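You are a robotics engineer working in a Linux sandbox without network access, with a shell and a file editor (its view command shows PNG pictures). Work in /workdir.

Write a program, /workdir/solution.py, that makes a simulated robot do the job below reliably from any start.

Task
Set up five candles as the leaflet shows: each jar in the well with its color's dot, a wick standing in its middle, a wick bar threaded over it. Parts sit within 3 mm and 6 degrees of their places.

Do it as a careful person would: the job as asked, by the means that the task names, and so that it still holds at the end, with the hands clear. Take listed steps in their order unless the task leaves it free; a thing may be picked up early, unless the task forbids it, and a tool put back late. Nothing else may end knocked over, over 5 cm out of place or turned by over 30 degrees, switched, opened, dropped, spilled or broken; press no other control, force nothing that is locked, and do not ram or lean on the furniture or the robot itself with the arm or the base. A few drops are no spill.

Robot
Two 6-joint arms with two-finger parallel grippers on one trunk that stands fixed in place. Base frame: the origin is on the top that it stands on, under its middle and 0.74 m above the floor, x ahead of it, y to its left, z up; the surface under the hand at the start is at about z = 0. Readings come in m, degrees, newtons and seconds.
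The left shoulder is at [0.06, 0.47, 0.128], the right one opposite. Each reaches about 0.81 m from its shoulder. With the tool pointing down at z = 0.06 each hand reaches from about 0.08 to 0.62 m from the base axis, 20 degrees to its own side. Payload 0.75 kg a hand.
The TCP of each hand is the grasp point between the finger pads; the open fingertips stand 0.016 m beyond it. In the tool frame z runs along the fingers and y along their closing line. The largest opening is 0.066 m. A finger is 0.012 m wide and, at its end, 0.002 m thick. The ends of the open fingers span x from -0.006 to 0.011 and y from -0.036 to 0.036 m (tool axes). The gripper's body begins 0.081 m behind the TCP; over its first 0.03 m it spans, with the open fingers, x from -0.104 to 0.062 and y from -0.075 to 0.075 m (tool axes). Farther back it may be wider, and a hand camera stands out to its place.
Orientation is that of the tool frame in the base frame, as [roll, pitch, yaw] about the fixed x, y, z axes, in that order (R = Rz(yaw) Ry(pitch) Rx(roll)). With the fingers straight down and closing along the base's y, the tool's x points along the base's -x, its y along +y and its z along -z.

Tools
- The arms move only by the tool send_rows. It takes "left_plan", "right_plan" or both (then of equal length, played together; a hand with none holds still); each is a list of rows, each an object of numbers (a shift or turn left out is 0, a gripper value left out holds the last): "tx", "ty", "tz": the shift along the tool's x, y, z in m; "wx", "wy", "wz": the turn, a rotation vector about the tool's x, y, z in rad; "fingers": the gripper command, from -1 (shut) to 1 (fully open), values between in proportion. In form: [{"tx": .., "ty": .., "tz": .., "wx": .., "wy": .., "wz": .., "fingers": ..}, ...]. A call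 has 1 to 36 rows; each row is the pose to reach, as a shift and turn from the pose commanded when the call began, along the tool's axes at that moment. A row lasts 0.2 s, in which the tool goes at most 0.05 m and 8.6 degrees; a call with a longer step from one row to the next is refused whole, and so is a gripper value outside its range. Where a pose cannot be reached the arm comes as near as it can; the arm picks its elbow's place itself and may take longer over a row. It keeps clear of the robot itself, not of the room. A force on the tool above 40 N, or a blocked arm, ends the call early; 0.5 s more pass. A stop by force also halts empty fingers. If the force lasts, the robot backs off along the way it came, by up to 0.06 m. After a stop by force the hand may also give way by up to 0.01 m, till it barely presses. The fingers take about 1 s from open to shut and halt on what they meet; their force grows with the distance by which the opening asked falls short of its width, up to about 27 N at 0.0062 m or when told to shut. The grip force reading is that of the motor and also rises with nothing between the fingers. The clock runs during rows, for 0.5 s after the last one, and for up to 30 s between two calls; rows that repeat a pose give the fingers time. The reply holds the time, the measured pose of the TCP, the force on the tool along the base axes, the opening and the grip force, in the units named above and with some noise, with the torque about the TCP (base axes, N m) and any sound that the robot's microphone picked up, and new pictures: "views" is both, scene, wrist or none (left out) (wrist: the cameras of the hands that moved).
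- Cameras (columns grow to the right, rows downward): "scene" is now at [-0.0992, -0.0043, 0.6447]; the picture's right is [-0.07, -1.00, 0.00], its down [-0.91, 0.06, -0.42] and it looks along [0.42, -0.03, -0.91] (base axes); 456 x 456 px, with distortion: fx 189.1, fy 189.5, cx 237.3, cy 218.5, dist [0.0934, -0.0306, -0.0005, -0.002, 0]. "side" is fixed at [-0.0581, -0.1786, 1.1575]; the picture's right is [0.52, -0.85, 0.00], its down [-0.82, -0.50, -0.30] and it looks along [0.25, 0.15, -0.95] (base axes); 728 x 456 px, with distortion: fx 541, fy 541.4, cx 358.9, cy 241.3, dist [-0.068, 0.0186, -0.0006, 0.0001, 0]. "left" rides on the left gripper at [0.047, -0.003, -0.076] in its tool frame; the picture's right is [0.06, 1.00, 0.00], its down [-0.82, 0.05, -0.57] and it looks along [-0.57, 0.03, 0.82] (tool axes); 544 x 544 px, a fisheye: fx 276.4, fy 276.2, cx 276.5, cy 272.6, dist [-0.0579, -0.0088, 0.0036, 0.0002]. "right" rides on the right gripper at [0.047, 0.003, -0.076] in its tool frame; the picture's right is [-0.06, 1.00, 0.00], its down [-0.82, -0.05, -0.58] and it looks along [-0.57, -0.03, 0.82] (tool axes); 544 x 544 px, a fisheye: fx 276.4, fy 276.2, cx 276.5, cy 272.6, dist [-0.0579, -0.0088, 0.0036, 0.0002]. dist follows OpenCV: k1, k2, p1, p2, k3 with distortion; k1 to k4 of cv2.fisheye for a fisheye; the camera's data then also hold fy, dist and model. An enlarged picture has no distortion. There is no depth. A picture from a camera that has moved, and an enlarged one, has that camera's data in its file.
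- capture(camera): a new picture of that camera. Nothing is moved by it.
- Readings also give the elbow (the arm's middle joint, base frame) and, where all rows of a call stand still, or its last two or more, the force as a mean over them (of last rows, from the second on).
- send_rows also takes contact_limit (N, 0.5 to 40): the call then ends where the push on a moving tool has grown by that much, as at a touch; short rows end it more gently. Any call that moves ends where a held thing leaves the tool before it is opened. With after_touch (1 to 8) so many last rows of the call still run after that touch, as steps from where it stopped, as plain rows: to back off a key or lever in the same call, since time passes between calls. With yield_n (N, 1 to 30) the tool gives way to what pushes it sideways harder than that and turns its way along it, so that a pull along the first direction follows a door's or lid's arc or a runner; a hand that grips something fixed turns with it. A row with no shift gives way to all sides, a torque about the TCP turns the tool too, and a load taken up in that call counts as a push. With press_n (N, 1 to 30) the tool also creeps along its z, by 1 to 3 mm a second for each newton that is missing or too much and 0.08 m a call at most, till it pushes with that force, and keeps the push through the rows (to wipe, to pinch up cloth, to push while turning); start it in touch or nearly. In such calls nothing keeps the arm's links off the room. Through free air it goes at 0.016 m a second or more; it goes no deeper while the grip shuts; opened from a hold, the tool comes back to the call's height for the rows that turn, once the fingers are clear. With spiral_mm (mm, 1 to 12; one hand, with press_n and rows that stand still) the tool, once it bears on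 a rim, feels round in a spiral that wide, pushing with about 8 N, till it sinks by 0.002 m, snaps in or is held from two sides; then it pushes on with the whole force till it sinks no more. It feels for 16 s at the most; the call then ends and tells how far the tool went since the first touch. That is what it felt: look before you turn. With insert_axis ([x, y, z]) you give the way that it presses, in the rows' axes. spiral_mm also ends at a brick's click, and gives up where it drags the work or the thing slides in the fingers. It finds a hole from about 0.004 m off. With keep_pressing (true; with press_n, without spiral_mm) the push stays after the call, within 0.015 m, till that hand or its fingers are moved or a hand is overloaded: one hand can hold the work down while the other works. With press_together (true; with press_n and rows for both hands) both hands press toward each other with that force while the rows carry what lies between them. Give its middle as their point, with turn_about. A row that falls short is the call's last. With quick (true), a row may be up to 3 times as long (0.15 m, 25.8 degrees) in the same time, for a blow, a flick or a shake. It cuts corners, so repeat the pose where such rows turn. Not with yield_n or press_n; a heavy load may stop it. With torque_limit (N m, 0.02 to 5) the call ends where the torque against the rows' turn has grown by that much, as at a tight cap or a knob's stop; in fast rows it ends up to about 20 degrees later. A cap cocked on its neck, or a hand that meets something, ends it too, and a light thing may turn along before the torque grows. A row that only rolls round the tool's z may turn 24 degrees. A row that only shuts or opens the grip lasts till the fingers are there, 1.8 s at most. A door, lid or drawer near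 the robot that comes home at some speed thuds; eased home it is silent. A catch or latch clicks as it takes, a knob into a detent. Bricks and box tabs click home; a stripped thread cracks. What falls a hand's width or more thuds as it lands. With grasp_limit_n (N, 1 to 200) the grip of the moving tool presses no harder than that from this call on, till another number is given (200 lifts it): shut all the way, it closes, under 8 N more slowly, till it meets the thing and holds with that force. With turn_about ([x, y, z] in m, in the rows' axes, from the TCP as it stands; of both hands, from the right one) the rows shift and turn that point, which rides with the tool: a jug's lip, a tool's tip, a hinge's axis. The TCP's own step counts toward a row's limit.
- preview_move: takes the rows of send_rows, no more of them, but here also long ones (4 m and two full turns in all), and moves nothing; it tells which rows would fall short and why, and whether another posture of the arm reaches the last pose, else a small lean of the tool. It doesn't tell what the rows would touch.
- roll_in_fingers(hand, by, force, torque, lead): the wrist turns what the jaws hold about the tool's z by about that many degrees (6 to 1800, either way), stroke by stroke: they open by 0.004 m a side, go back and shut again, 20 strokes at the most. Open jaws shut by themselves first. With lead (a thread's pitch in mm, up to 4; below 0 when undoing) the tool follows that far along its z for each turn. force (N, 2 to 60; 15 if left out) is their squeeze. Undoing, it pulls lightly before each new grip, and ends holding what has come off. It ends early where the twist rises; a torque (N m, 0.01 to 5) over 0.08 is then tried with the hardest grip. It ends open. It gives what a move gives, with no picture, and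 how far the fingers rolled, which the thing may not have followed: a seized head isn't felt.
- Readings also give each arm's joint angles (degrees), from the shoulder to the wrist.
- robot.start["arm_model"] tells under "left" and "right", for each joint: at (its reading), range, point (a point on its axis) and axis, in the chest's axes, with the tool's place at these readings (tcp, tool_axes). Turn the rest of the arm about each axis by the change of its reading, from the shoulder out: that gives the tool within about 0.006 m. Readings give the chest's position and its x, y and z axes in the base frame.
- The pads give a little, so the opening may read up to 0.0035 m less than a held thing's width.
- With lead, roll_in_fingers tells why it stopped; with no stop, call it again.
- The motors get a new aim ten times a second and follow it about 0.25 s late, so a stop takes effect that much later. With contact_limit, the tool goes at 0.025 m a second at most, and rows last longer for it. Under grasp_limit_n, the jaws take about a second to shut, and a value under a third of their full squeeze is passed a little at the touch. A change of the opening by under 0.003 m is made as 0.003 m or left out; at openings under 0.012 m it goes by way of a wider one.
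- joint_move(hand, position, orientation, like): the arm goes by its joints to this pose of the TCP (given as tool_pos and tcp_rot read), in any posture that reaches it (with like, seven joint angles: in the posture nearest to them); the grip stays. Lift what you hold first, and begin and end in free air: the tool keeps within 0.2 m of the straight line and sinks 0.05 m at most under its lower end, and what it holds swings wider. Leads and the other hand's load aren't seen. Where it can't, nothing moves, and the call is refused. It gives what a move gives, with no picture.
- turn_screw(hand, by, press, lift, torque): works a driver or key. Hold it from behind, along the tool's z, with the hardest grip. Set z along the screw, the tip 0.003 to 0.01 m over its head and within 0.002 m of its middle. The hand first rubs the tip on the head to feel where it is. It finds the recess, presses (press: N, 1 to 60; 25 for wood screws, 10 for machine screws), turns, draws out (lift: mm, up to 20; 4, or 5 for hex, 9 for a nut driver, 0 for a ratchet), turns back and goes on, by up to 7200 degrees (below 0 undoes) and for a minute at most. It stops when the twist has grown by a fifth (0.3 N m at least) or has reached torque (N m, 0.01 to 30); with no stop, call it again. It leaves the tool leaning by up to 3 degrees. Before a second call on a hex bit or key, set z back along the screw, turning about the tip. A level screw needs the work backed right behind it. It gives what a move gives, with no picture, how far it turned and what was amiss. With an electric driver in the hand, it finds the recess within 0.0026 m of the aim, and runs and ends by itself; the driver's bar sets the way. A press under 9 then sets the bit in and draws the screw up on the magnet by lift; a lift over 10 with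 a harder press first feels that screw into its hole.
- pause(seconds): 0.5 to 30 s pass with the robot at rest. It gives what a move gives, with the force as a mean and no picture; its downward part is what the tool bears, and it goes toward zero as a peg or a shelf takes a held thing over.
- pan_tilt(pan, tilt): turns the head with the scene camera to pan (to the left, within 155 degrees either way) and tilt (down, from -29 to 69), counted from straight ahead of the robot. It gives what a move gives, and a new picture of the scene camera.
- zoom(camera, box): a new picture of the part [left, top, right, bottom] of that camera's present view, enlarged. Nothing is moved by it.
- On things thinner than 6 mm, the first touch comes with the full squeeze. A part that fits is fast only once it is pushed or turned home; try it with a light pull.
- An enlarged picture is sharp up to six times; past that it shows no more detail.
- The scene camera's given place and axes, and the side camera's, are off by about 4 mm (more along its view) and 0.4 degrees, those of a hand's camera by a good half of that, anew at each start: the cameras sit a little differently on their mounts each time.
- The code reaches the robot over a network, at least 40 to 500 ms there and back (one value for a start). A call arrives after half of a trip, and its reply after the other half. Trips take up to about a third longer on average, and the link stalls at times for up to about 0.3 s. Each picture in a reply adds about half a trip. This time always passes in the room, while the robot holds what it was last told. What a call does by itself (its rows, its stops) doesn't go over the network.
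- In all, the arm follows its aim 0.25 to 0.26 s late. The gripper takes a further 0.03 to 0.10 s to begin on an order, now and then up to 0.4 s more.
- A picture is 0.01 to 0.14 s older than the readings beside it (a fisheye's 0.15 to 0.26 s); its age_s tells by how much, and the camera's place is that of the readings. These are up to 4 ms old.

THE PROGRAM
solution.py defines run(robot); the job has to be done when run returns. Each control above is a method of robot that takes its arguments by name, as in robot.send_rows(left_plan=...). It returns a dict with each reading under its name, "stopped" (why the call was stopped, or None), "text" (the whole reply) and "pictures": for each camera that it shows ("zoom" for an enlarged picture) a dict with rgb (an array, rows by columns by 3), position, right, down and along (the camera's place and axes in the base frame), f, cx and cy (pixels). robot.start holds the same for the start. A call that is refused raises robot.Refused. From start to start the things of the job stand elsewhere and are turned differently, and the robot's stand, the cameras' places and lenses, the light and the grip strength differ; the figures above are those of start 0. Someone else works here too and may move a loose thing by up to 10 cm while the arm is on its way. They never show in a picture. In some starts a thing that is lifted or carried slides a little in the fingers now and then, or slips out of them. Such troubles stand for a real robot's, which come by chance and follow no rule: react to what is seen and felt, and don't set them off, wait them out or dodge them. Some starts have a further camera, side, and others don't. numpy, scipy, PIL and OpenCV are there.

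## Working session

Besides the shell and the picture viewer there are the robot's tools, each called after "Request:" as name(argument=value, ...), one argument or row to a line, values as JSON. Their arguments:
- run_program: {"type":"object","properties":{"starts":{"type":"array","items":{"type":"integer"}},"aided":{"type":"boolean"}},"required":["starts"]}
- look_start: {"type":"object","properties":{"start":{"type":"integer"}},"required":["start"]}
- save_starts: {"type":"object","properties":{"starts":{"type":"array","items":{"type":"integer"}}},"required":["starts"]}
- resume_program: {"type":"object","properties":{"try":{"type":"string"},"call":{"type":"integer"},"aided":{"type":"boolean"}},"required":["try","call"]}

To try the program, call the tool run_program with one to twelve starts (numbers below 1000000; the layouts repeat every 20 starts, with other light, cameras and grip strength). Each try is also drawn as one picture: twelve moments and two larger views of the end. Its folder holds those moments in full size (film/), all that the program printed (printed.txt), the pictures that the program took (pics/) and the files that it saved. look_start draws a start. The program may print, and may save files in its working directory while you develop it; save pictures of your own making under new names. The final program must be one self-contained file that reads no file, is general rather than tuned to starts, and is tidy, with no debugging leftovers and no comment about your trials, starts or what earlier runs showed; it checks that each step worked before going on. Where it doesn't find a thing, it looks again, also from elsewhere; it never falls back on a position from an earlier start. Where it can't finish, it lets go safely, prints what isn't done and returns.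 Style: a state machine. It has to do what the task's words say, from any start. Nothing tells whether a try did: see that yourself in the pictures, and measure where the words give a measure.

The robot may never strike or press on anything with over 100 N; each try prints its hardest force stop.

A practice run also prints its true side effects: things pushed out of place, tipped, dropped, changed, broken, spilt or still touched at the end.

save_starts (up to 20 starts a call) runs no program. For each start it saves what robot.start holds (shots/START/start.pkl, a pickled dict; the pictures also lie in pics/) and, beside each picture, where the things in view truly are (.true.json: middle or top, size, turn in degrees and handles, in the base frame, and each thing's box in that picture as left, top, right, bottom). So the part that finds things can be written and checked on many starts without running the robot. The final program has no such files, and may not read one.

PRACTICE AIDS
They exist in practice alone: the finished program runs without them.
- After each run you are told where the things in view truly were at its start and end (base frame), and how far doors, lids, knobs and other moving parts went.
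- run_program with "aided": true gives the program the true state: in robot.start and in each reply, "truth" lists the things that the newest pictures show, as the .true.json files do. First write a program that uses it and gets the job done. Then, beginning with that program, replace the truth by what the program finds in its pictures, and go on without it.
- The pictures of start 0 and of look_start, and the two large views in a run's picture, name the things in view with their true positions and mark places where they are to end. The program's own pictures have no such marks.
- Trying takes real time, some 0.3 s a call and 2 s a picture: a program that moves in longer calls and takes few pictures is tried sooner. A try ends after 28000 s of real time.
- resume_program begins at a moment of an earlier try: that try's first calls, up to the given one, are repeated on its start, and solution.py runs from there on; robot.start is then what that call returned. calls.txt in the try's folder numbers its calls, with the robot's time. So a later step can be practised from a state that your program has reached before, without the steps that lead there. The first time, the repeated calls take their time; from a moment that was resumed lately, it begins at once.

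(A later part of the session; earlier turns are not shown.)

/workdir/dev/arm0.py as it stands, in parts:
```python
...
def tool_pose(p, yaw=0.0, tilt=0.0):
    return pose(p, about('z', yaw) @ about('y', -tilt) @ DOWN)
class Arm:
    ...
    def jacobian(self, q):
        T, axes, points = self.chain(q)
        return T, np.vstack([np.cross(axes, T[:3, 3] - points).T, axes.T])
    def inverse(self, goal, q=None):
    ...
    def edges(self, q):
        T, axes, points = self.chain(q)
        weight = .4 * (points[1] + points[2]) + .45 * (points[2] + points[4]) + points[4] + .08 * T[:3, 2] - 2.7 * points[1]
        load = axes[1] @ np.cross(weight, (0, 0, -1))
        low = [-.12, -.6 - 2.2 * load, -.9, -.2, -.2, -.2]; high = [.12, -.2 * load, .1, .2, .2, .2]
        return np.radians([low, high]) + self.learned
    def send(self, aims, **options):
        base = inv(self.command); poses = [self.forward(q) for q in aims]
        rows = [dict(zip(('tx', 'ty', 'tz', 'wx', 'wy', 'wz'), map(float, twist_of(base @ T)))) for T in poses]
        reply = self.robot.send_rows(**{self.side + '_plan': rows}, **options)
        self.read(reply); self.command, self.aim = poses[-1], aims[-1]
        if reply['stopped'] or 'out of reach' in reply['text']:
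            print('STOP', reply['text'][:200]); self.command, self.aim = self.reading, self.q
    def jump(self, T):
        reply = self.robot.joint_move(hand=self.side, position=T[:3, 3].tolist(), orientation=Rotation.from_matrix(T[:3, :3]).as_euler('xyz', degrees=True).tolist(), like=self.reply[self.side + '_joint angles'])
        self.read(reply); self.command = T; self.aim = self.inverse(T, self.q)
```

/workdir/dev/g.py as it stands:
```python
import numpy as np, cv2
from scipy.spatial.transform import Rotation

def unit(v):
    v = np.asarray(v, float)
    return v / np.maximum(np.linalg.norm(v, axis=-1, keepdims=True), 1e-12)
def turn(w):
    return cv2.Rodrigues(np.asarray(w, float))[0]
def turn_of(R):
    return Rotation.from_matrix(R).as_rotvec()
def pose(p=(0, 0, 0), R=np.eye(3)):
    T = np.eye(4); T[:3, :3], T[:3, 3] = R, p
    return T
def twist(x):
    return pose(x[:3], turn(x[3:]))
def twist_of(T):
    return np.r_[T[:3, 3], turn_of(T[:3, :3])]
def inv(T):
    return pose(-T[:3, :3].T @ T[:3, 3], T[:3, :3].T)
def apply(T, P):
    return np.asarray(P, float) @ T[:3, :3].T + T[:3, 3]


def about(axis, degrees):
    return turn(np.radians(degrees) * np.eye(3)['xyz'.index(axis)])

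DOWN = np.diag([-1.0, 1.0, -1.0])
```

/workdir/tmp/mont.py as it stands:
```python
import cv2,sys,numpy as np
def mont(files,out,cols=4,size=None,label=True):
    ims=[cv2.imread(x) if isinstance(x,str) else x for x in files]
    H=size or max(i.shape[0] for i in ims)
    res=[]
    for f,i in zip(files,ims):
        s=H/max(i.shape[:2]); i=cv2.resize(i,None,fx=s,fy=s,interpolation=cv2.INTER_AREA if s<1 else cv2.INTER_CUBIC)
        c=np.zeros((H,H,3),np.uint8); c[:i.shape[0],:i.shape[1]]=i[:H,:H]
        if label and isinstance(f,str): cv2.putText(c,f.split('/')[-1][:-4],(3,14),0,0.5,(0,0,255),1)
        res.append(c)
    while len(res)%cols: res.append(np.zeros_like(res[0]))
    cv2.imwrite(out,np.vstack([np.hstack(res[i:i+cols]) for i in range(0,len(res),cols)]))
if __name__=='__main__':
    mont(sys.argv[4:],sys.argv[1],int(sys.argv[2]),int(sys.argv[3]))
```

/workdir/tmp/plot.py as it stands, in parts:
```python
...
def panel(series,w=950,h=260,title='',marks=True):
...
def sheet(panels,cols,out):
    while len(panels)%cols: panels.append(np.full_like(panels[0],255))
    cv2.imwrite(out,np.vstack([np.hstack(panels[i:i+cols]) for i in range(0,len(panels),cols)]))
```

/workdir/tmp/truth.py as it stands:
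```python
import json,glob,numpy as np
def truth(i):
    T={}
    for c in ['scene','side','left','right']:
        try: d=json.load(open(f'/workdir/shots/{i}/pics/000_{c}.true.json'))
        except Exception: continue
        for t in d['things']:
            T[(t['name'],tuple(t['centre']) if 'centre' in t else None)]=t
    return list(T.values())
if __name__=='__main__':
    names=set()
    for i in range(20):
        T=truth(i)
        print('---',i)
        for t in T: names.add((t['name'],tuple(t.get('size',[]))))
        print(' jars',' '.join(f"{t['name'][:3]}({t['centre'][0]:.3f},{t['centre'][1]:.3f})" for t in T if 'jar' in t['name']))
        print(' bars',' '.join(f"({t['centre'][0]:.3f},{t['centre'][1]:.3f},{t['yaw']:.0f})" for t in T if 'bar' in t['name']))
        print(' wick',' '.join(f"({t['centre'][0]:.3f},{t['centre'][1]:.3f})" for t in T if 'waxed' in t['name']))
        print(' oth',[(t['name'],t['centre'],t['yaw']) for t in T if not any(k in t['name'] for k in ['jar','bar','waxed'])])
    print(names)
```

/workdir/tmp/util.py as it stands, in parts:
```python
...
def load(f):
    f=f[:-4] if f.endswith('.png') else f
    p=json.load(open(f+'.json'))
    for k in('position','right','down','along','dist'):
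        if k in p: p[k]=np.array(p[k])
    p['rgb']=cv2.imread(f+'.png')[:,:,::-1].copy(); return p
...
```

```bash
cd /workdir/tmp; cat > m11.py <<'E'
import pickle,numpy as np,sys
np.set_printoptions(precision=2,suppress=True,linewidth=200)
log=pickle.load(open(sys.argv[1],'rb'))
for base,mode,trial,hist in log:
    print(base[1],mode,trial,np.array([np.linalg.norm(h[3])*1000 for h in hist]))
for base,mode,trial,hist in log[3:5]+log[9:11]:
    for h in hist: print('e',np.degrees(h[2]-h[0]),'lag',np.degrees(h[1]-h[0]),h[3]*1000)
    print()
E
python3 m11.py ../runs/009_start0/fr.pkl
```

```text
-0.1 0 0 [0.63 1.75 0.41 1.64 0.49 0.8  1.28 1.68]
-0.1 0 1 [0.73 0.63 0.36 0.49 0.98 1.07 0.45 1.22]
-0.1 0 2 [0.94 0.9  0.73 0.54 0.89 0.68 0.47 0.35]
-0.1 0 3 [1.05 0.41 1.18 0.87 1.1  0.74 1.09 1.02]
-0.1 0 4 [1.01 1.26 0.9  1.57 0.7  0.85 1.01 2.  ]
-0.1 0 5 [1.14 1.04 1.16 0.43 1.04 0.76 1.06 0.94]
-0.1 0 6 [1.27 1.21 0.59 1.33 1.05 0.7  0.66 0.3 ]
-0.1 1 0 [1.83 2.7  0.65 0.58 0.9  1.68 0.35 0.89]
-0.1 1 1 [1.6  0.91 0.85 0.5  0.97 0.56 0.67 0.73]
-0.1 1 2 [0.58 0.96 0.73 0.76 1.08 0.7  0.9  0.61]
-0.1 1 3 [1.21 1.45 0.47 1.13 2.63 1.06 0.85 0.64]
-0.1 1 4 [1.84 0.84 1.85 0.3  0.34 1.12 0.82 0.54]
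-0.1 1 5 [2.52 0.65 1.19 0.61 0.91 0.92 1.34 1.01]
-0.1 1 6 [1.12 1.09 0.3  0.29 3.46 2.04 0.78 0.43]
-0.1 2 0 [4.63 1.1  1.1  1.19 1.41 1.14 1.12 1.3 ]
-0.1 2 1 [1.06 1.17 1.55 1.55 1.9  1.91 2.13 2.5 ]
-0.1 2 2 [1.38 1.01 0.5  0.69 0.69 0.77 0.67 0.77]
-0.1 2 3 [0.85 0.44 0.83 1.   1.07 1.12 1.22 1.42]
-0.1 2 4 [1.21 1.86 2.71 3.78 1.82 1.6  2.09 1.39]
-0.1 2 5 [1.03 1.03 1.58 1.69 2.14 2.37 1.19 0.75]
-0.1 2 6 [1.09 2.34 2.86 1.19 1.21 1.41 1.56 1.62]
-0.35 0 0 [0.84 0.74 0.12 1.06 0.42 1.35 1.75 0.27]
-0.35 0 1 [2.3  0.36 0.59 0.59 0.71 1.48 0.64 1.05]
-0.35 0 2 [1.24 1.05 0.85 0.81 0.59 0.59 1.05 1.11]
-0.35 0 3 [1.2  0.51 0.36 0.49 0.57 0.84 1.04 0.36]
-0.35 0 4 [1.22 1.18 2.08 1.29 0.86 1.07 1.18 1.18]
-0.35 0 5 [0.7  0.68 1.27 1.17 1.12 0.8  0.39 0.23]
-0.35 0 6 [0.64 0.89 0.53 0.71 0.62 0.9  0.44 0.23]
-0.35 1 0 [1.34 0.62 0.93 0.91 0.95 0.59 0.37 1.14]
-0.35 1 1 [0.56 0.7  1.69 0.79 1.23 1.41 1.48 1.2 ]
-0.35 1 2 [1.33 0.62 1.01 1.38 1.02 1.97 0.85 0.51]
-0.35 1 3 [0.82 0.64 0.39 1.   0.97 0.46 0.43 0.88]
-0.35 1 4 [1.75 0.74 0.55 0.82 1.24 1.42 0.8  0.72]
-0.35 1 5 [0.86 0.88 0.7  0.48 0.67 0.51 0.59 0.63]
-0.35 1 6 [0.98 0.21 0.38 1.11 0.38 0.56 0.77 0.58]
-0.35 2 0 [1.47 1.61 1.45 0.69 0.61 0.55 0.78 1.07]
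-0.35 2 1 [1.15 0.21 0.25 0.64 0.84 1.08 1.25 1.05]
-0.35 2 2 [1.41 0.62 1.04 1.9  2.07 1.7  0.81 0.39]
-0.35 2 3 [1.68 0.53 0.79 1.28 1.53 1.65 1.24 0.77]
-0.35 2 4 [1.28 1.58 1.48 2.29 1.98 0.61 0.46 0.43]
-0.35 2 5 [1.25 1.35 1.2  2.02 2.11 1.04 0.62 0.65]
-0.35 2 6 [1.   0.84 1.16 1.85 1.52 1.48 1.28 1.6 ]
e [-0.15 -0.22  0.38  0.26 -0.27 -0.34] lag [-0.22 -2.3   0.38  0.35 -0.44 -0.4 ] [-0.21 -0.94 -0.41]
e [ 0.16 -0.01 -0.04 -0.39  0.16  0.5 ] lag [-0.01 -2.24  0.22 -0.12 -0.2   0.21] [-0.11 -0.34  0.19]
e [-0.02  0.09  0.07  0.05  0.03 -0.23] lag [ 0.01 -2.15 -0.79  0.04  0.15 -0.13] [-0.21 -0.34 -1.11]
e [-0.04 -0.03 -0.07  0.26 -0.01 -0.33] lag [-0.02 -0.1   0.16  0.25  0.1  -0.28] [-0.31  0.56  0.59]
e [-0.06 -0.21  0.13  0.07 -0.32  0.11] lag [-0.12 -0.28 -0.69  0.07 -0.21 -0.07] [0.39 0.26 0.99]
e [ 0.    0.18 -0.15 -0.02  0.07  0.11] lag [-0.1  -2.06  0.03  0.03 -0.18 -0.07] [ 0.29  0.46 -0.51]
e [ 0.05 -0.2   0.14  0.08 -0.04  0.12] lag [-0.05 -0.29 -0.59  0.12  0.09 -0.06] [-0.81 -0.24  0.69]
e [ 0.06 -0.13  0.03 -0.13 -0.2   0.11] lag [ 0.08 -2.25  0.1  -0.09 -0.06  0.05] [0.19 0.46 0.89]

e [ 0.19  0.07  0.01 -0.16  0.03  0.34] lag [ 0.24 -2.14  0.1  -0.13 -0.17  0.36] [-0.79  0.3  -0.56]
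e [-0.08 -0.08 -0.1  -0.02  0.18  0.12] lag [ 0.1  -0.31 -0.   -0.11 -0.02  0.38] [ 0.51 -0.5   1.04]
e [-0.06 -0.01 -0.05  0.04 -0.14 -0.27] lag [-0.16 -2.17 -0.68 -0.05 -0.03  0.07] [0.61 0.5  0.44]
e [-0.06 -0.02  0.23  0.26 -0.02 -0.26] lag [-0.2  -2.18 -0.44  0.17 -0.2  -0.36] [-0.79 -0.7  -1.16]
e [-0.    0.08 -0.02  0.13 -0.07 -0.15] lag [-0.19 -2.08  0.09  0.07 -0.25 -0.43] [-0.19  0.5  -0.46]
e [0.07 0.05 0.01 0.06 0.04 0.24] lag [-0.12 -0.23  0.11  0.1  -0.15 -0.14] [-0.69  0.2  -0.46]
e [-0.    0.09 -0.31 -0.01  0.32  0.1 ] lag [ 0.13 -0.16 -0.21  0.02  0.13  0.25] [0.21 0.3  0.94]
e [-0.05  0.04 -0.33 -0.02  0.09  0.06] lag [ 0.08 -0.15 -0.83  0.02  0.1   0.21] [0.91 0.9  1.54]

e [ 0.09 -0.06  0.1  -0.06 -0.23  0.31] lag [ 0.12 -0.21 -0.78  0.01  0.12  0.25] [-0.28  0.51  0.04]
e [ 0.09 -0.16  0.38 -0.06 -0.42  0.31] lag [ 0.15 -0.24 -0.59  0.   -0.07  0.25] [-0.58 -0.09 -0.76]
e [-0.04 -0.18  0.34 -0.06 -0.35  0.28] lag [ 0.07 -0.22  0.15  0.01  0.    0.21] [ 0.22 -0.59 -0.36]
e [-0.06 -0.21  0.23 -0.02 -0.42  0.04] lag [-0.24 -0.24  0.12  0.04 -0.07 -0.02] [0.62 0.01 0.44]
e [ 0.08 -0.27  0.25  0.06 -0.39  0.16] lag [-0.14 -0.3  -0.7   0.12 -0.04  0.1 ] [-0.68  0.41  0.74]
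e [-0.03 -0.16  0.19 -0.03 -0.43  0.08] lag [ 0.08 -2.19 -0.76  0.04 -0.08  0.02] [0.52 0.31 0.34]
e [-0.06 -0.25  0.37 -0.04 -0.31  0.16] lag [-0.23 -0.27 -0.62  0.03  0.04  0.09] [ 0.12 -0.89 -0.06]
e [ 0.05 -0.2   0.33 -0.03 -0.63  0.06] lag [-0.18 -2.25  0.24  0.04 -0.28 -0.  ] [ 0.02  0.61 -0.06]

e [ 0.1   0.13  0.   -0.02 -0.13  0.11] lag [-0.09 -2.11  0.21  0.02 -0.5  -0.01] [-0.36  0.78 -0.86]
e [ 0.08  0.11 -0.01 -0.01  0.3   0.09] lag [ 0.16 -0.09 -0.74  0.03 -0.08 -0.04] [-0.96 -0.52 -0.96]
e [ 0.02  0.07 -0.08 -0.13  0.01  0.16] lag [ 0.15 -2.21  0.33 -0.09 -0.36  0.04] [ 0.44  0.18 -0.06]
e [-0.07  0.08  0.02  0.09  0.19  0.1 ] lag [-0.24 -0.06 -0.68  0.12 -0.18 -0.03] [-0.16 -0.72 -0.86]
e [ 0.11  0.07 -0.52 -0.06  0.35  0.33] lag [-0.05 -0.07 -0.09 -0.02 -0.03  0.21] [0.04 1.38 2.24]
e [-0.08  0.22 -0.37  0.09  0.25  0.08] lag [ 0.04 -2.14 -0.81  0.12 -0.13 -0.04] [0.74 0.68 0.34]
e [-0.12  0.19 -0.16  0.1   0.27  0.04] lag [-0.18 -0.01 -0.76  0.13 -0.11 -0.08] [ 0.44 -0.32 -0.66]
e [-0.07  0.17 -0.2   0.09  0.43  0.1 ] lag [-0.18  0.01 -0.8   0.13  0.05 -0.03] [-0.06 -0.52 -0.36]
```

```bash
cd /workdir/dev; cat > /tmp/exp.py <<'E'
import pickle
def run(robot):
    a=Arm(robot,'right'); l=Arm(robot,'left'); log={}
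    l.jump(tool_pose((.25,.42,.25)))
    G=tool_pose((.26,-.10,.16),60,10); a.jump(G); q0=a.aim.copy(); E=np.radians(np.eye(6))
    def shift(d):
        C=G.copy(); C[:3,3]+=d; return a.inverse(C,q0)-q0
    tests={'zero':[0*E[0]]*3,'z.5':[shift((0,0,.0005)),0*E[0],0*E[0]],'z3':[shift((0,0,.003)),0*E[0],0*E[0]],
     'sh.5':[-.5*E[1],0*E[0],0*E[0]],'sh.5slow':[-.5*E[1]*k/5 for k in (1,2,3,4,5,4,3,2,1,0,0)],'roll5':[5*E[5],0*E[0],0*E[0]],'roll.5':[.5*E[5],0*E[0],0*E[0]],
     'waist1':[E[0],0*E[0],0*E[0]],'waist1long':[E[0]]+[0*E[0]]*8,'z20':[shift((0,0,.02)),0*E[0],0*E[0]],'zero2':[0*E[0]]*3}
    for n,rows in tests.items():
        log[n]=[]
        for i in range(14):
            a.send([q0+r for r in rows]); log[n].append(np.r_[np.degrees(a.q-q0),(a.reading[:3,3]-G[:3,3])*1000])
    pickle.dump(log,open('fr.pkl','wb'))
E
cat g.py arm0.py /tmp/exp.py > ../solution.py
```

```text
(no output)
```

Request:
run_program(
  starts=[0],
)

```text
start 0: the program ran to its end; ended at 223 s after 156 calls; force stops 0; side effects: none; picture: runs/010_start0/film.png
truly, at the start (base frame, m): red candle jar middle [0.394, -0.389, 0.031], turned 82.0 degrees; waxed wick middle [0.314, -0.097, 0.051], turned -86.0 degrees; wick bar middle [0.412, -0.128, 0.008], turned -133.0 degrees; yellow candle jar middle [0.334, -0.512, 0.031], turned 169.0 degrees; waxed wick middle [0.317, -0.137, 0.051], turned -86.0 degrees; wick bar middle [0.022, 0.228, 0.008], turned 32.0 degrees; green candle jar middle [0.16, 0.364, 0.031], turned -16.0 degrees; waxed wick middle [0.32, -0.177, 0.051], turned -86.0 degrees; wick bar middle [0.304, 0.117, 0.008], turned 100.0 degrees; blue candle jar middle [0.253, 0.213, 0.031], turned -61.0 degrees; waxed wick middle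 [0.323, -0.216, 0.051], turned -86.0 degrees; wick bar middle [0.379, 0.242, 0.008], turned 27.0 degrees; purple candle jar middle [0.437, 0.342, 0.031], turned 29.0 degrees; waxed wick middle [0.326, -0.256, 0.051], turned -86.0 degrees; wick bar middle [0.403, 0.029, 0.008], turned -59.0 degrees; leaflet middle [0.553, -0.418, 0.133], turned -92.0 degrees
truly, at the end (base frame, m): red candle jar middle [0.394, -0.389, 0.031], turned 82.0 degrees; waxed wick middle [0.314, -0.097, 0.051], turned -86.0 degrees; wick bar middle [0.412, -0.128, 0.008], turned -133.0 degrees; yellow candle jar middle [0.334, -0.512, 0.031], turned 169.0 degrees; waxed wick middle [0.317, -0.137, 0.051], turned -86.0 degrees; wick bar middle [0.022, 0.228, 0.008], turned 32.0 degrees; green candle jar middle [0.16, 0.364, 0.031], turned -16.0 degrees; waxed wick middle [0.32, -0.177, 0.051], turned -86.0 degrees; wick bar middle [0.304, 0.117, 0.008], turned 100.0 degrees; blue candle jar middle [0.253, 0.213, 0.031], turned -61.0 degrees; waxed wick middle [0.323, -0.216, 0.051], turned -86.0 degrees; wick bar middle [0.379, 0.242, 0.008], turned 27.0 degrees; purple candle jar middle [0.437, 0.342, 0.031], turned 29.0 degrees; waxed wick middle [0.326, -0.256, 0.051], turned -86.0 degrees; wick bar middle [0.403, 0.029, 0.008], turned -59.0 degrees; pouring slate middle [0.204, -0.05, 0.009], turned -90.0 degrees
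```

```bash
cd /workdir/tmp; python3 -c "
import pickle,numpy as np
from plot import *
np.set_printoptions(precision=2,suppress=True,linewidth=200)
L=pickle.load(open('../runs/010_start0/fr.pkl','rb'))
for n,v in L.items():
    v=np.array(v); print(n.ljust(11),v[2:].mean(0),np.diff(v[2:],axis=0).std(0)/1.41)
A=np.vstack(list(L.values())); x=np.arange(len(A))/14
sheet([panel([(x,A[:,j]-np.median(A[:,j])) for j in js],w=1400,h=250,title=str(js)) for js in((0,1,2),(3,4,5),(6,7,8))],1,'a.png')
"
```

```text
zero        [-0.09  0.16  0.24  0.08  0.06 -0.21 -0.21 -1.27 -2.62] [0.01 0.02 0.03 0.02 0.04 0.02 0.03 0.04 0.11]
z.5         [-0.06  0.37  0.39  0.05 -0.03 -0.17 -0.48 -1.43 -4.93] [0.   0.01 0.02 0.   0.03 0.   0.04 0.05 0.08]
z3          [-0.06  0.52  0.33  0.06  0.11 -0.18 -0.52 -1.53 -5.7 ] [0.01 0.02 0.03 0.   0.06 0.01 0.06 0.13 0.06]
sh.5        [-0.06  0.53  0.39  0.06  0.12 -0.18 -0.68 -1.82 -6.17] [0.01 0.02 0.03 0.   0.05 0.01 0.09 0.17 0.05]
sh.5slow    [-0.01  0.63  0.31  0.04 -0.   -0.07 -0.59 -0.92 -6.39] [0.02 0.01 0.03 0.06 0.08 0.04 0.13 0.16 0.09]
roll5       [-0.01  0.68  0.33 -0.08  0.02  0.28 -0.29 -1.26 -6.83] [0.02 0.02 0.04 0.11 0.12 0.2  0.31 0.32 0.08]
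roll.5      [-0.03  0.77  0.16 -0.02  0.27  0.18 -0.35 -1.26 -6.73] [0.01 0.01 0.02 0.02 0.01 0.02 0.04 0.06 0.04]
waist1      [ 0.21  0.82  0.2  -0.08  0.12  0.07 -1.58 -0.18 -7.18] [0.07 0.01 0.02 0.01 0.04 0.06 0.44 0.27 0.09]
waist1long  [ 0.26  0.84  0.24 -0.15  0.12  0.13 -1.8  -0.3  -7.61] [0.04 0.01 0.04 0.03 0.03 0.08 0.27 0.13 0.13]
z20         [-0.02  0.84 -0.16 -0.07  0.32 -0.18  0.38 -0.11 -5.42] [0.02 0.03 0.18 0.02 0.13 0.01 0.37 0.56 0.84]
zero2       [ 0.02  0.81  0.19 -0.04  0.31 -0.16 -0.76 -1.32 -7.12] [0.01 0.02 0.02 0.   0.01 0.01 0.07 0.06 0.05]
```

View /workdir/tmp/a.png

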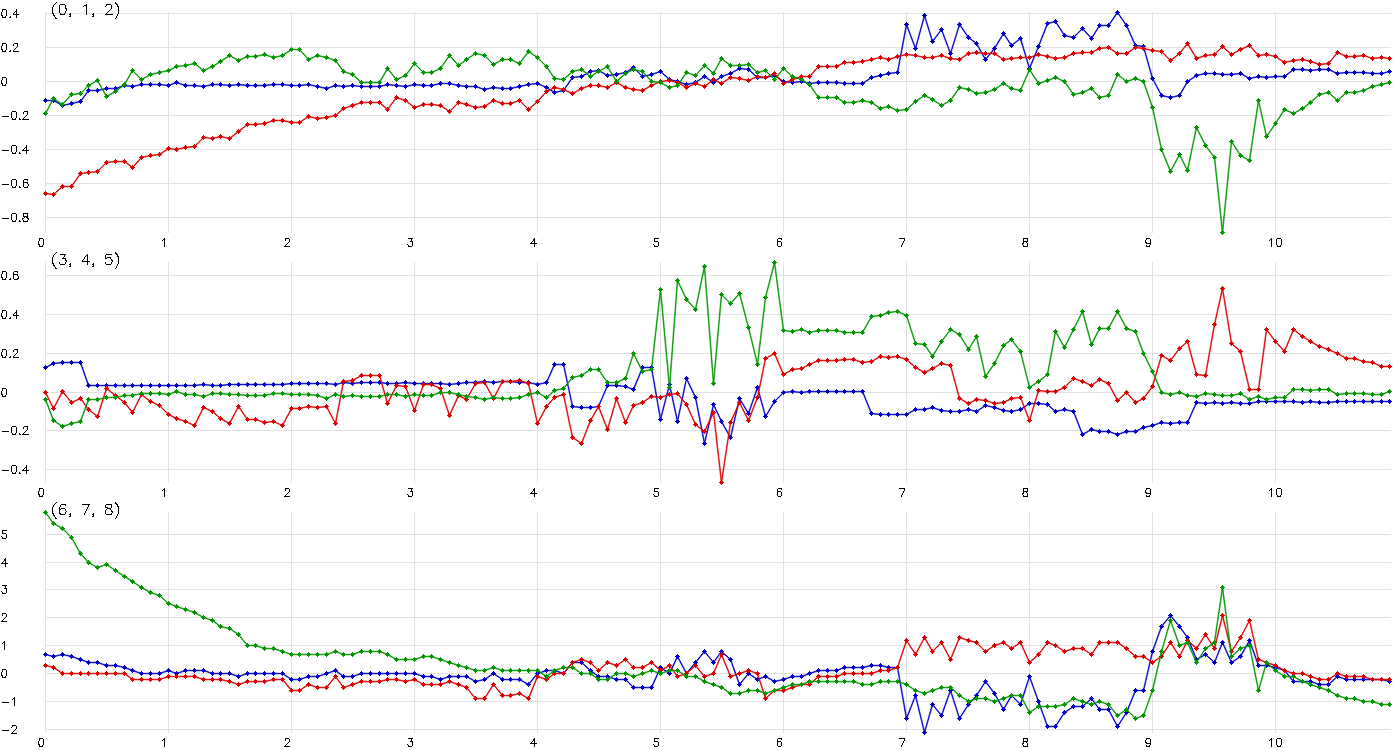

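```bash
cd /workdir/dev; cat > /tmp/exp.py <<'E'
import pickle
def nudge(a,G,mode):
    T,J=a.jacobian(a.q); e=np.r_[G[:3,3]-T[:3,3],turn_of(G[:3,:3]@T[:3,:3].T)]
    ed=a.edges(a.q); mid=ed.mean(0); side=np.sign(a.aim-a.q-mid)
    W=1/np.array([1e-4,1e-4,6e-4,.012,.012,.012]); dq=np.linalg.solve(J,e); free=np.ones(6,bool)
    if mode>=1:
        free[1:3]=(dq[1:3]*side[1:3]>0)|(np.abs(dq[1:3])>np.radians(.4))
        if mode>=2: free[0]=abs(dq[0])>np.radians(.3); free[2]&=abs(dq[2])>np.radians(.1)
        dq=np.zeros(6); dq[free]=np.linalg.lstsq(J[:,free]*W[:,None],e*W,rcond=None)[0]
    free&=np.abs(dq)>np.radians(.03)
    aim=np.where(free,a.q+dq+np.where(dq>0,ed[1],ed[0]),a.q+mid if mode>=1 else a.aim)
    big=np.abs(aim-a.aim).max()>np.radians(.8)
    fr=(.25,.5,.68,.8,.88,.94,.98,1,1) if big else (.35,.65,.85,.95,1,1)
    a.send([a.aim+(aim-a.aim)*f for f in fr])
    lag=a.aim-a.q
    for j in np.flatnonzero(free):
        d=int(dq[j]>0); a.learned[d,j]+=.4*(lag[j]-ed[d,j])
def run(robot):
    rng=np.random.default_rng(1); a=Arm(robot,'right'); l=Arm(robot,'left'); log=[]
    l.jump(tool_pose((.25,.42,.25)))
    for base,yaw,tilt in(((.26,-.10,.16),60,10),((.21,-.35,.12),0,0)):
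      for mode in (0,1,2):
        for trial in range(4):
            a.jump(tool_pose(np.array(base)+rng.normal(0,.02,3)+(0,0,.04),yaw,tilt))
            p=np.array(base)+(0,0,.012); hist=[]
            for it in range(12):
                if it==3: p[:2]+=rng.normal(0,.001,2)
                if it>=6: p[2]-=.003
                G=tool_pose(p,yaw,tilt); nudge(a,G,mode)
                hist.append((a.q,a.aim,a.inverse(G,a.q),G[:3,3]-a.reading[:3,3],a.learned.copy()))
            log.append((base,mode,trial,hist))
    pickle.dump(log,open('fr.pkl','wb'))
E
cat g.py arm0.py /tmp/exp.py > ../solution.py; cat > ../tmp/m11.py <<'E'
import pickle,numpy as np,sys
np.set_printoptions(precision=2,suppress=True,linewidth=200)
log=pickle.load(open(sys.argv[1],'rb'))
for base,mode,trial,hist in log:
    print(base[1],mode,np.array([np.linalg.norm(h[3][:2])*1000 for h in hist]),'z',round(max(abs(h[3][2]) for h in hist[1:])*1000,1),'q',round(np.degrees(max(np.abs(h[2]-h[0]).max() for h in hist[1:])),2))
    if trial==3: print(np.degrees(hist[-1][4]).ravel())
E
```

```text
(no output)
```

Request:
run_program(
  starts=[0],
)

```text
start 0: the program ran to its end; ended at 617 s after 313 calls; force stops 0; side effects: none; picture: runs/011_start0/film.png
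truly, at the start (base frame, m): red candle jar middle [0.394, -0.389, 0.031], turned 82.0 degrees; waxed wick middle [0.314, -0.097, 0.051], turned -86.0 degrees; wick bar middle [0.412, -0.128, 0.008], turned -133.0 degrees; yellow candle jar middle [0.334, -0.512, 0.031], turned 169.0 degrees; waxed wick middle [0.317, -0.137, 0.051], turned -86.0 degrees; wick bar middle [0.022, 0.228, 0.008], turned 32.0 degrees; green candle jar middle [0.16, 0.364, 0.031], turned -16.0 degrees; waxed wick middle [0.32, -0.177, 0.051], turned -86.0 degrees; wick bar middle [0.304, 0.117, 0.008], turned 100.0 degrees; blue candle jar middle [0.253, 0.213, 0.031], turned -61.0 degrees; waxed wick middle [0.323, -0.216, 0.051], turned -86.0 degrees; wick bar middle [0.379, 0.242, 0.008], turned 27.0 degrees; purple candle jar middle [0.437, 0.342, 0.031], turned 29.0 degrees; waxed wick middle [0.326, -0.256, 0.051], turned -86.0 degrees; wick bar middle [0.403, 0.029, 0.008], turned -59.0 degrees; leaflet middle [0.553, -0.418, 0.133], turned -92.0 degrees
truly, at the end (base frame, m): red candle jar middle [0.394, -0.389, 0.031], turned 82.0 degrees; waxed wick middle [0.314, -0.097, 0.051], turned -86.0 degrees; wick bar middle [0.412, -0.128, 0.008], turned -133.0 degrees; yellow candle jar middle [0.334, -0.512, 0.031], turned 169.0 degrees; waxed wick middle [0.317, -0.137, 0.051], turned -86.0 degrees; wick bar middle [0.022, 0.228, 0.008], turned 32.0 degrees; green candle jar middle [0.16, 0.364, 0.031], turned -16.0 degrees; waxed wick middle [0.32, -0.177, 0.051], turned -86.0 degrees; wick bar middle [0.304, 0.117, 0.008], turned 100.0 degrees; blue candle jar middle [0.253, 0.213, 0.031], turned -61.0 degrees; waxed wick middle [0.323, -0.216, 0.051], turned -86.0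 degrees; wick bar middle [0.379, 0.242, 0.008], turned 27.0 degrees; purple candle jar middle [0.437, 0.342, 0.031], turned 29.0 degrees; waxed wick middle [0.326, -0.256, 0.051], turned -86.0 degrees; wick bar middle [0.403, 0.029, 0.008], turned -59.0 degrees; wick holder middle [0.32, -0.177, 0.006], turned -86.0 degrees
```

```bash
cd /workdir/tmp; python3 m11.py ../runs/011_start0/fr.pkl
```

```text
-0.1 0 [2.31 1.43 2.   1.41 0.72 0.41 0.36 0.3  1.63 0.22 0.78 0.58] z 2.6 q 0.48
-0.1 0 [0.73 0.41 0.78 0.38 0.71 0.76 0.57 0.63 0.06 0.6  0.21 0.31] z 2.1 q 0.46
-0.1 0 [0.1  0.5  0.5  0.09 0.16 1.18 0.55 0.67 0.42 0.52 0.14 0.51] z 1.3 q 0.37
-0.1 0 [0.99 0.71 0.82 0.27 0.68 0.39 0.55 0.22 0.13 0.19 0.55 0.34] z 2.2 q 0.59
[-0.   -0.08  0.24  0.13 -0.17 -0.02  0.07  0.03 -0.03  0.01 -0.24  0.02]
-0.1 1 [1.3  1.17 0.32 0.79 0.21 0.15 0.53 0.55 0.32 0.93 0.51 0.43] z 0.8 q 0.52
-0.1 1 [2.32 0.9  0.36 0.62 0.43 1.22 0.08 0.43 0.48 0.18 0.3  0.34] z 1.4 q 0.47
-0.1 1 [3.64 1.17 0.32 1.07 0.36 0.07 0.16 0.84 0.97 0.22 0.21 0.25] z 1.4 q 0.65
-0.1 1 [0.1  1.02 1.03 0.17 0.34 0.71 0.27 0.13 0.41 0.61 0.56 0.74] z 3.1 q 0.56
[-0.03 -0.05  0.1  -0.05  0.04  0.06  0.05 -0.05 -0.06 -0.09 -0.13  0.09]
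-0.1 2 [1.06 0.91 0.64 0.79 0.17 0.34 0.81 0.41 0.31 0.39 0.24 0.2 ] z 0.9 q 0.7
-0.1 2 [0.2  0.5  0.91 0.78 0.52 0.36 0.66 0.57 0.21 0.09 0.82 0.23] z 1.7 q 0.45
-0.1 2 [1.33 1.51 1.06 0.47 0.94 0.13 1.33 0.62 0.69 0.08 0.93 0.2 ] z 1.7 q 0.62
-0.1 2 [1.91 0.42 0.2  0.89 0.45 0.45 0.35 0.36 0.17 0.22 0.22 0.45] z 2.9 q 0.47
[-0.04 -0.12  0.18  0.12 -0.08  0.04  0.02  0.04 -0.02 -0.05 -0.17 -0.19]
-0.35 0 [0.51 1.17 0.32 0.5  1.31 0.5  0.28 0.63 0.79 0.11 0.39 0.21] z 0.9 q 0.7
-0.35 0 [2.86 0.85 1.12 0.85 0.45 0.71 0.26 0.93 1.01 0.65 0.66 0.15] z 0.6 q 0.38
-0.35 0 [1.3  0.2  0.64 0.66 0.55 0.87 0.56 0.29 0.35 0.16 0.66 0.29] z 1.6 q 0.43
-0.35 0 [1.75 0.8  0.92 0.2  0.85 0.51 0.66 0.36 0.39 0.77 0.75 0.38] z 1.1 q 0.39
[-0.13 -0.03  0.2   0.06  0.03  0.02  0.02  0.2   0.03 -0.1  -0.1  -0.31]
-0.35 1 [0.45 0.51 0.92 0.2  0.35 0.24 0.2  1.69 0.69 0.44 0.16 0.24] z 0.8 q 0.56
-0.35 1 [2.28 0.22 0.98 0.59 0.72 0.23 0.69 0.98 0.38 0.38 0.72 0.25] z 0.9 q 0.55
-0.35 1 [0.94 0.54 0.32 0.51 1.07 0.51 0.64 1.31 0.96 0.75 0.35 0.29] z 0.7 q 0.64
-0.35 1 [7.59 0.54 0.85 0.17 0.48 0.69 0.68 0.77 1.93 0.52 0.19 0.37] z 0.6 q 0.5
[ 0.03 -0.14  0.26  0.01 -0.16 -0.04 -0.04  0.08  0.1  -0.13 -0.14 -0.14]
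-0.35 2 [1.14 0.92 0.22 0.58 0.48 0.82 0.88 0.57 0.79 0.33 0.29 0.15] z 1.0 q 0.71
-0.35 2 [1.39 0.78 0.82 0.66 0.64 1.   0.77 0.12 0.95 0.73 0.68 0.6 ] z 1.2 q 0.5
-0.35 2 [1.72 0.81 0.81 0.42 1.09 0.27 0.17 0.4  0.56 0.8  0.75 0.67] z 0.7 q 0.71
-0.35 2 [2.51 0.73 0.58 0.68 0.69 0.37 0.55 0.17 0.73 0.71 0.15 0.37] z 0.8 q 0.53
[ 0.13 -0.05  0.17  0.11  0.07  0.4  -0.    0.41 -0.11 -0.13 -0.21  0.05]
```

```bash
cd /workdir; df -h . | tail -1; du -sh runs; ls runs/006_start0/pics | grep png | head -20 | tr '\n' ' '; head -12 runs/006_start0/calls.txt | cut -c1-150; python3 - <<'E'
import sys; sys.path.insert(0,'tmp')
from truth import truth
S=set()
for i in range(20):
    for t in truth(i):
        if not any(k in t['name'] for k in ['jar','bar','waxed']): S.add((t['name'],tuple(t['size'])))
print(S)
E
python3 tmp/mont.py tmp/a.png 5 380 shots/{2,4,6,7,9,10,13,15,17,19}/pics/000_scene.png
```

```text
/dev/vda        252G  1.8G   80G   3% /
356M	runs
000_left.png 000_right.png 000_scene.png 000_side.png 008_scene.png 009_zoom.png 013_right.png 015_right.png 019_right.png 022_right.png 024_right.png 027_right.png 029_right.png 031_right.png 034_right.png 036_right.png 039_right.png 041_right.png 045_right.png 049_right.png 1 0.8 s send_rows
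2 3.5 s send_rows
3 4.3 s joint_move
4 5.7 s send_rows
5 6.9 s send_rows
6 7.7 s joint_move
7 8.8 s pan_tilt
8 8.9 s zoom
9 13.9 s send_rows
10 15.3 s send_rows
11 15.4 s capture
12 18.4 s send_rows
{('white mosaic tile', (0.052, 0.052, 0.015)), ('purple mosaic tile', (0.036, 0.05, 0.015)), ('pouring slate', (0.42, 0.104, 0.018)), ('leaflet', (0.42, 0.193, 0.265)), ('wick holder', (0.21, 0.04, 0.012))}
```

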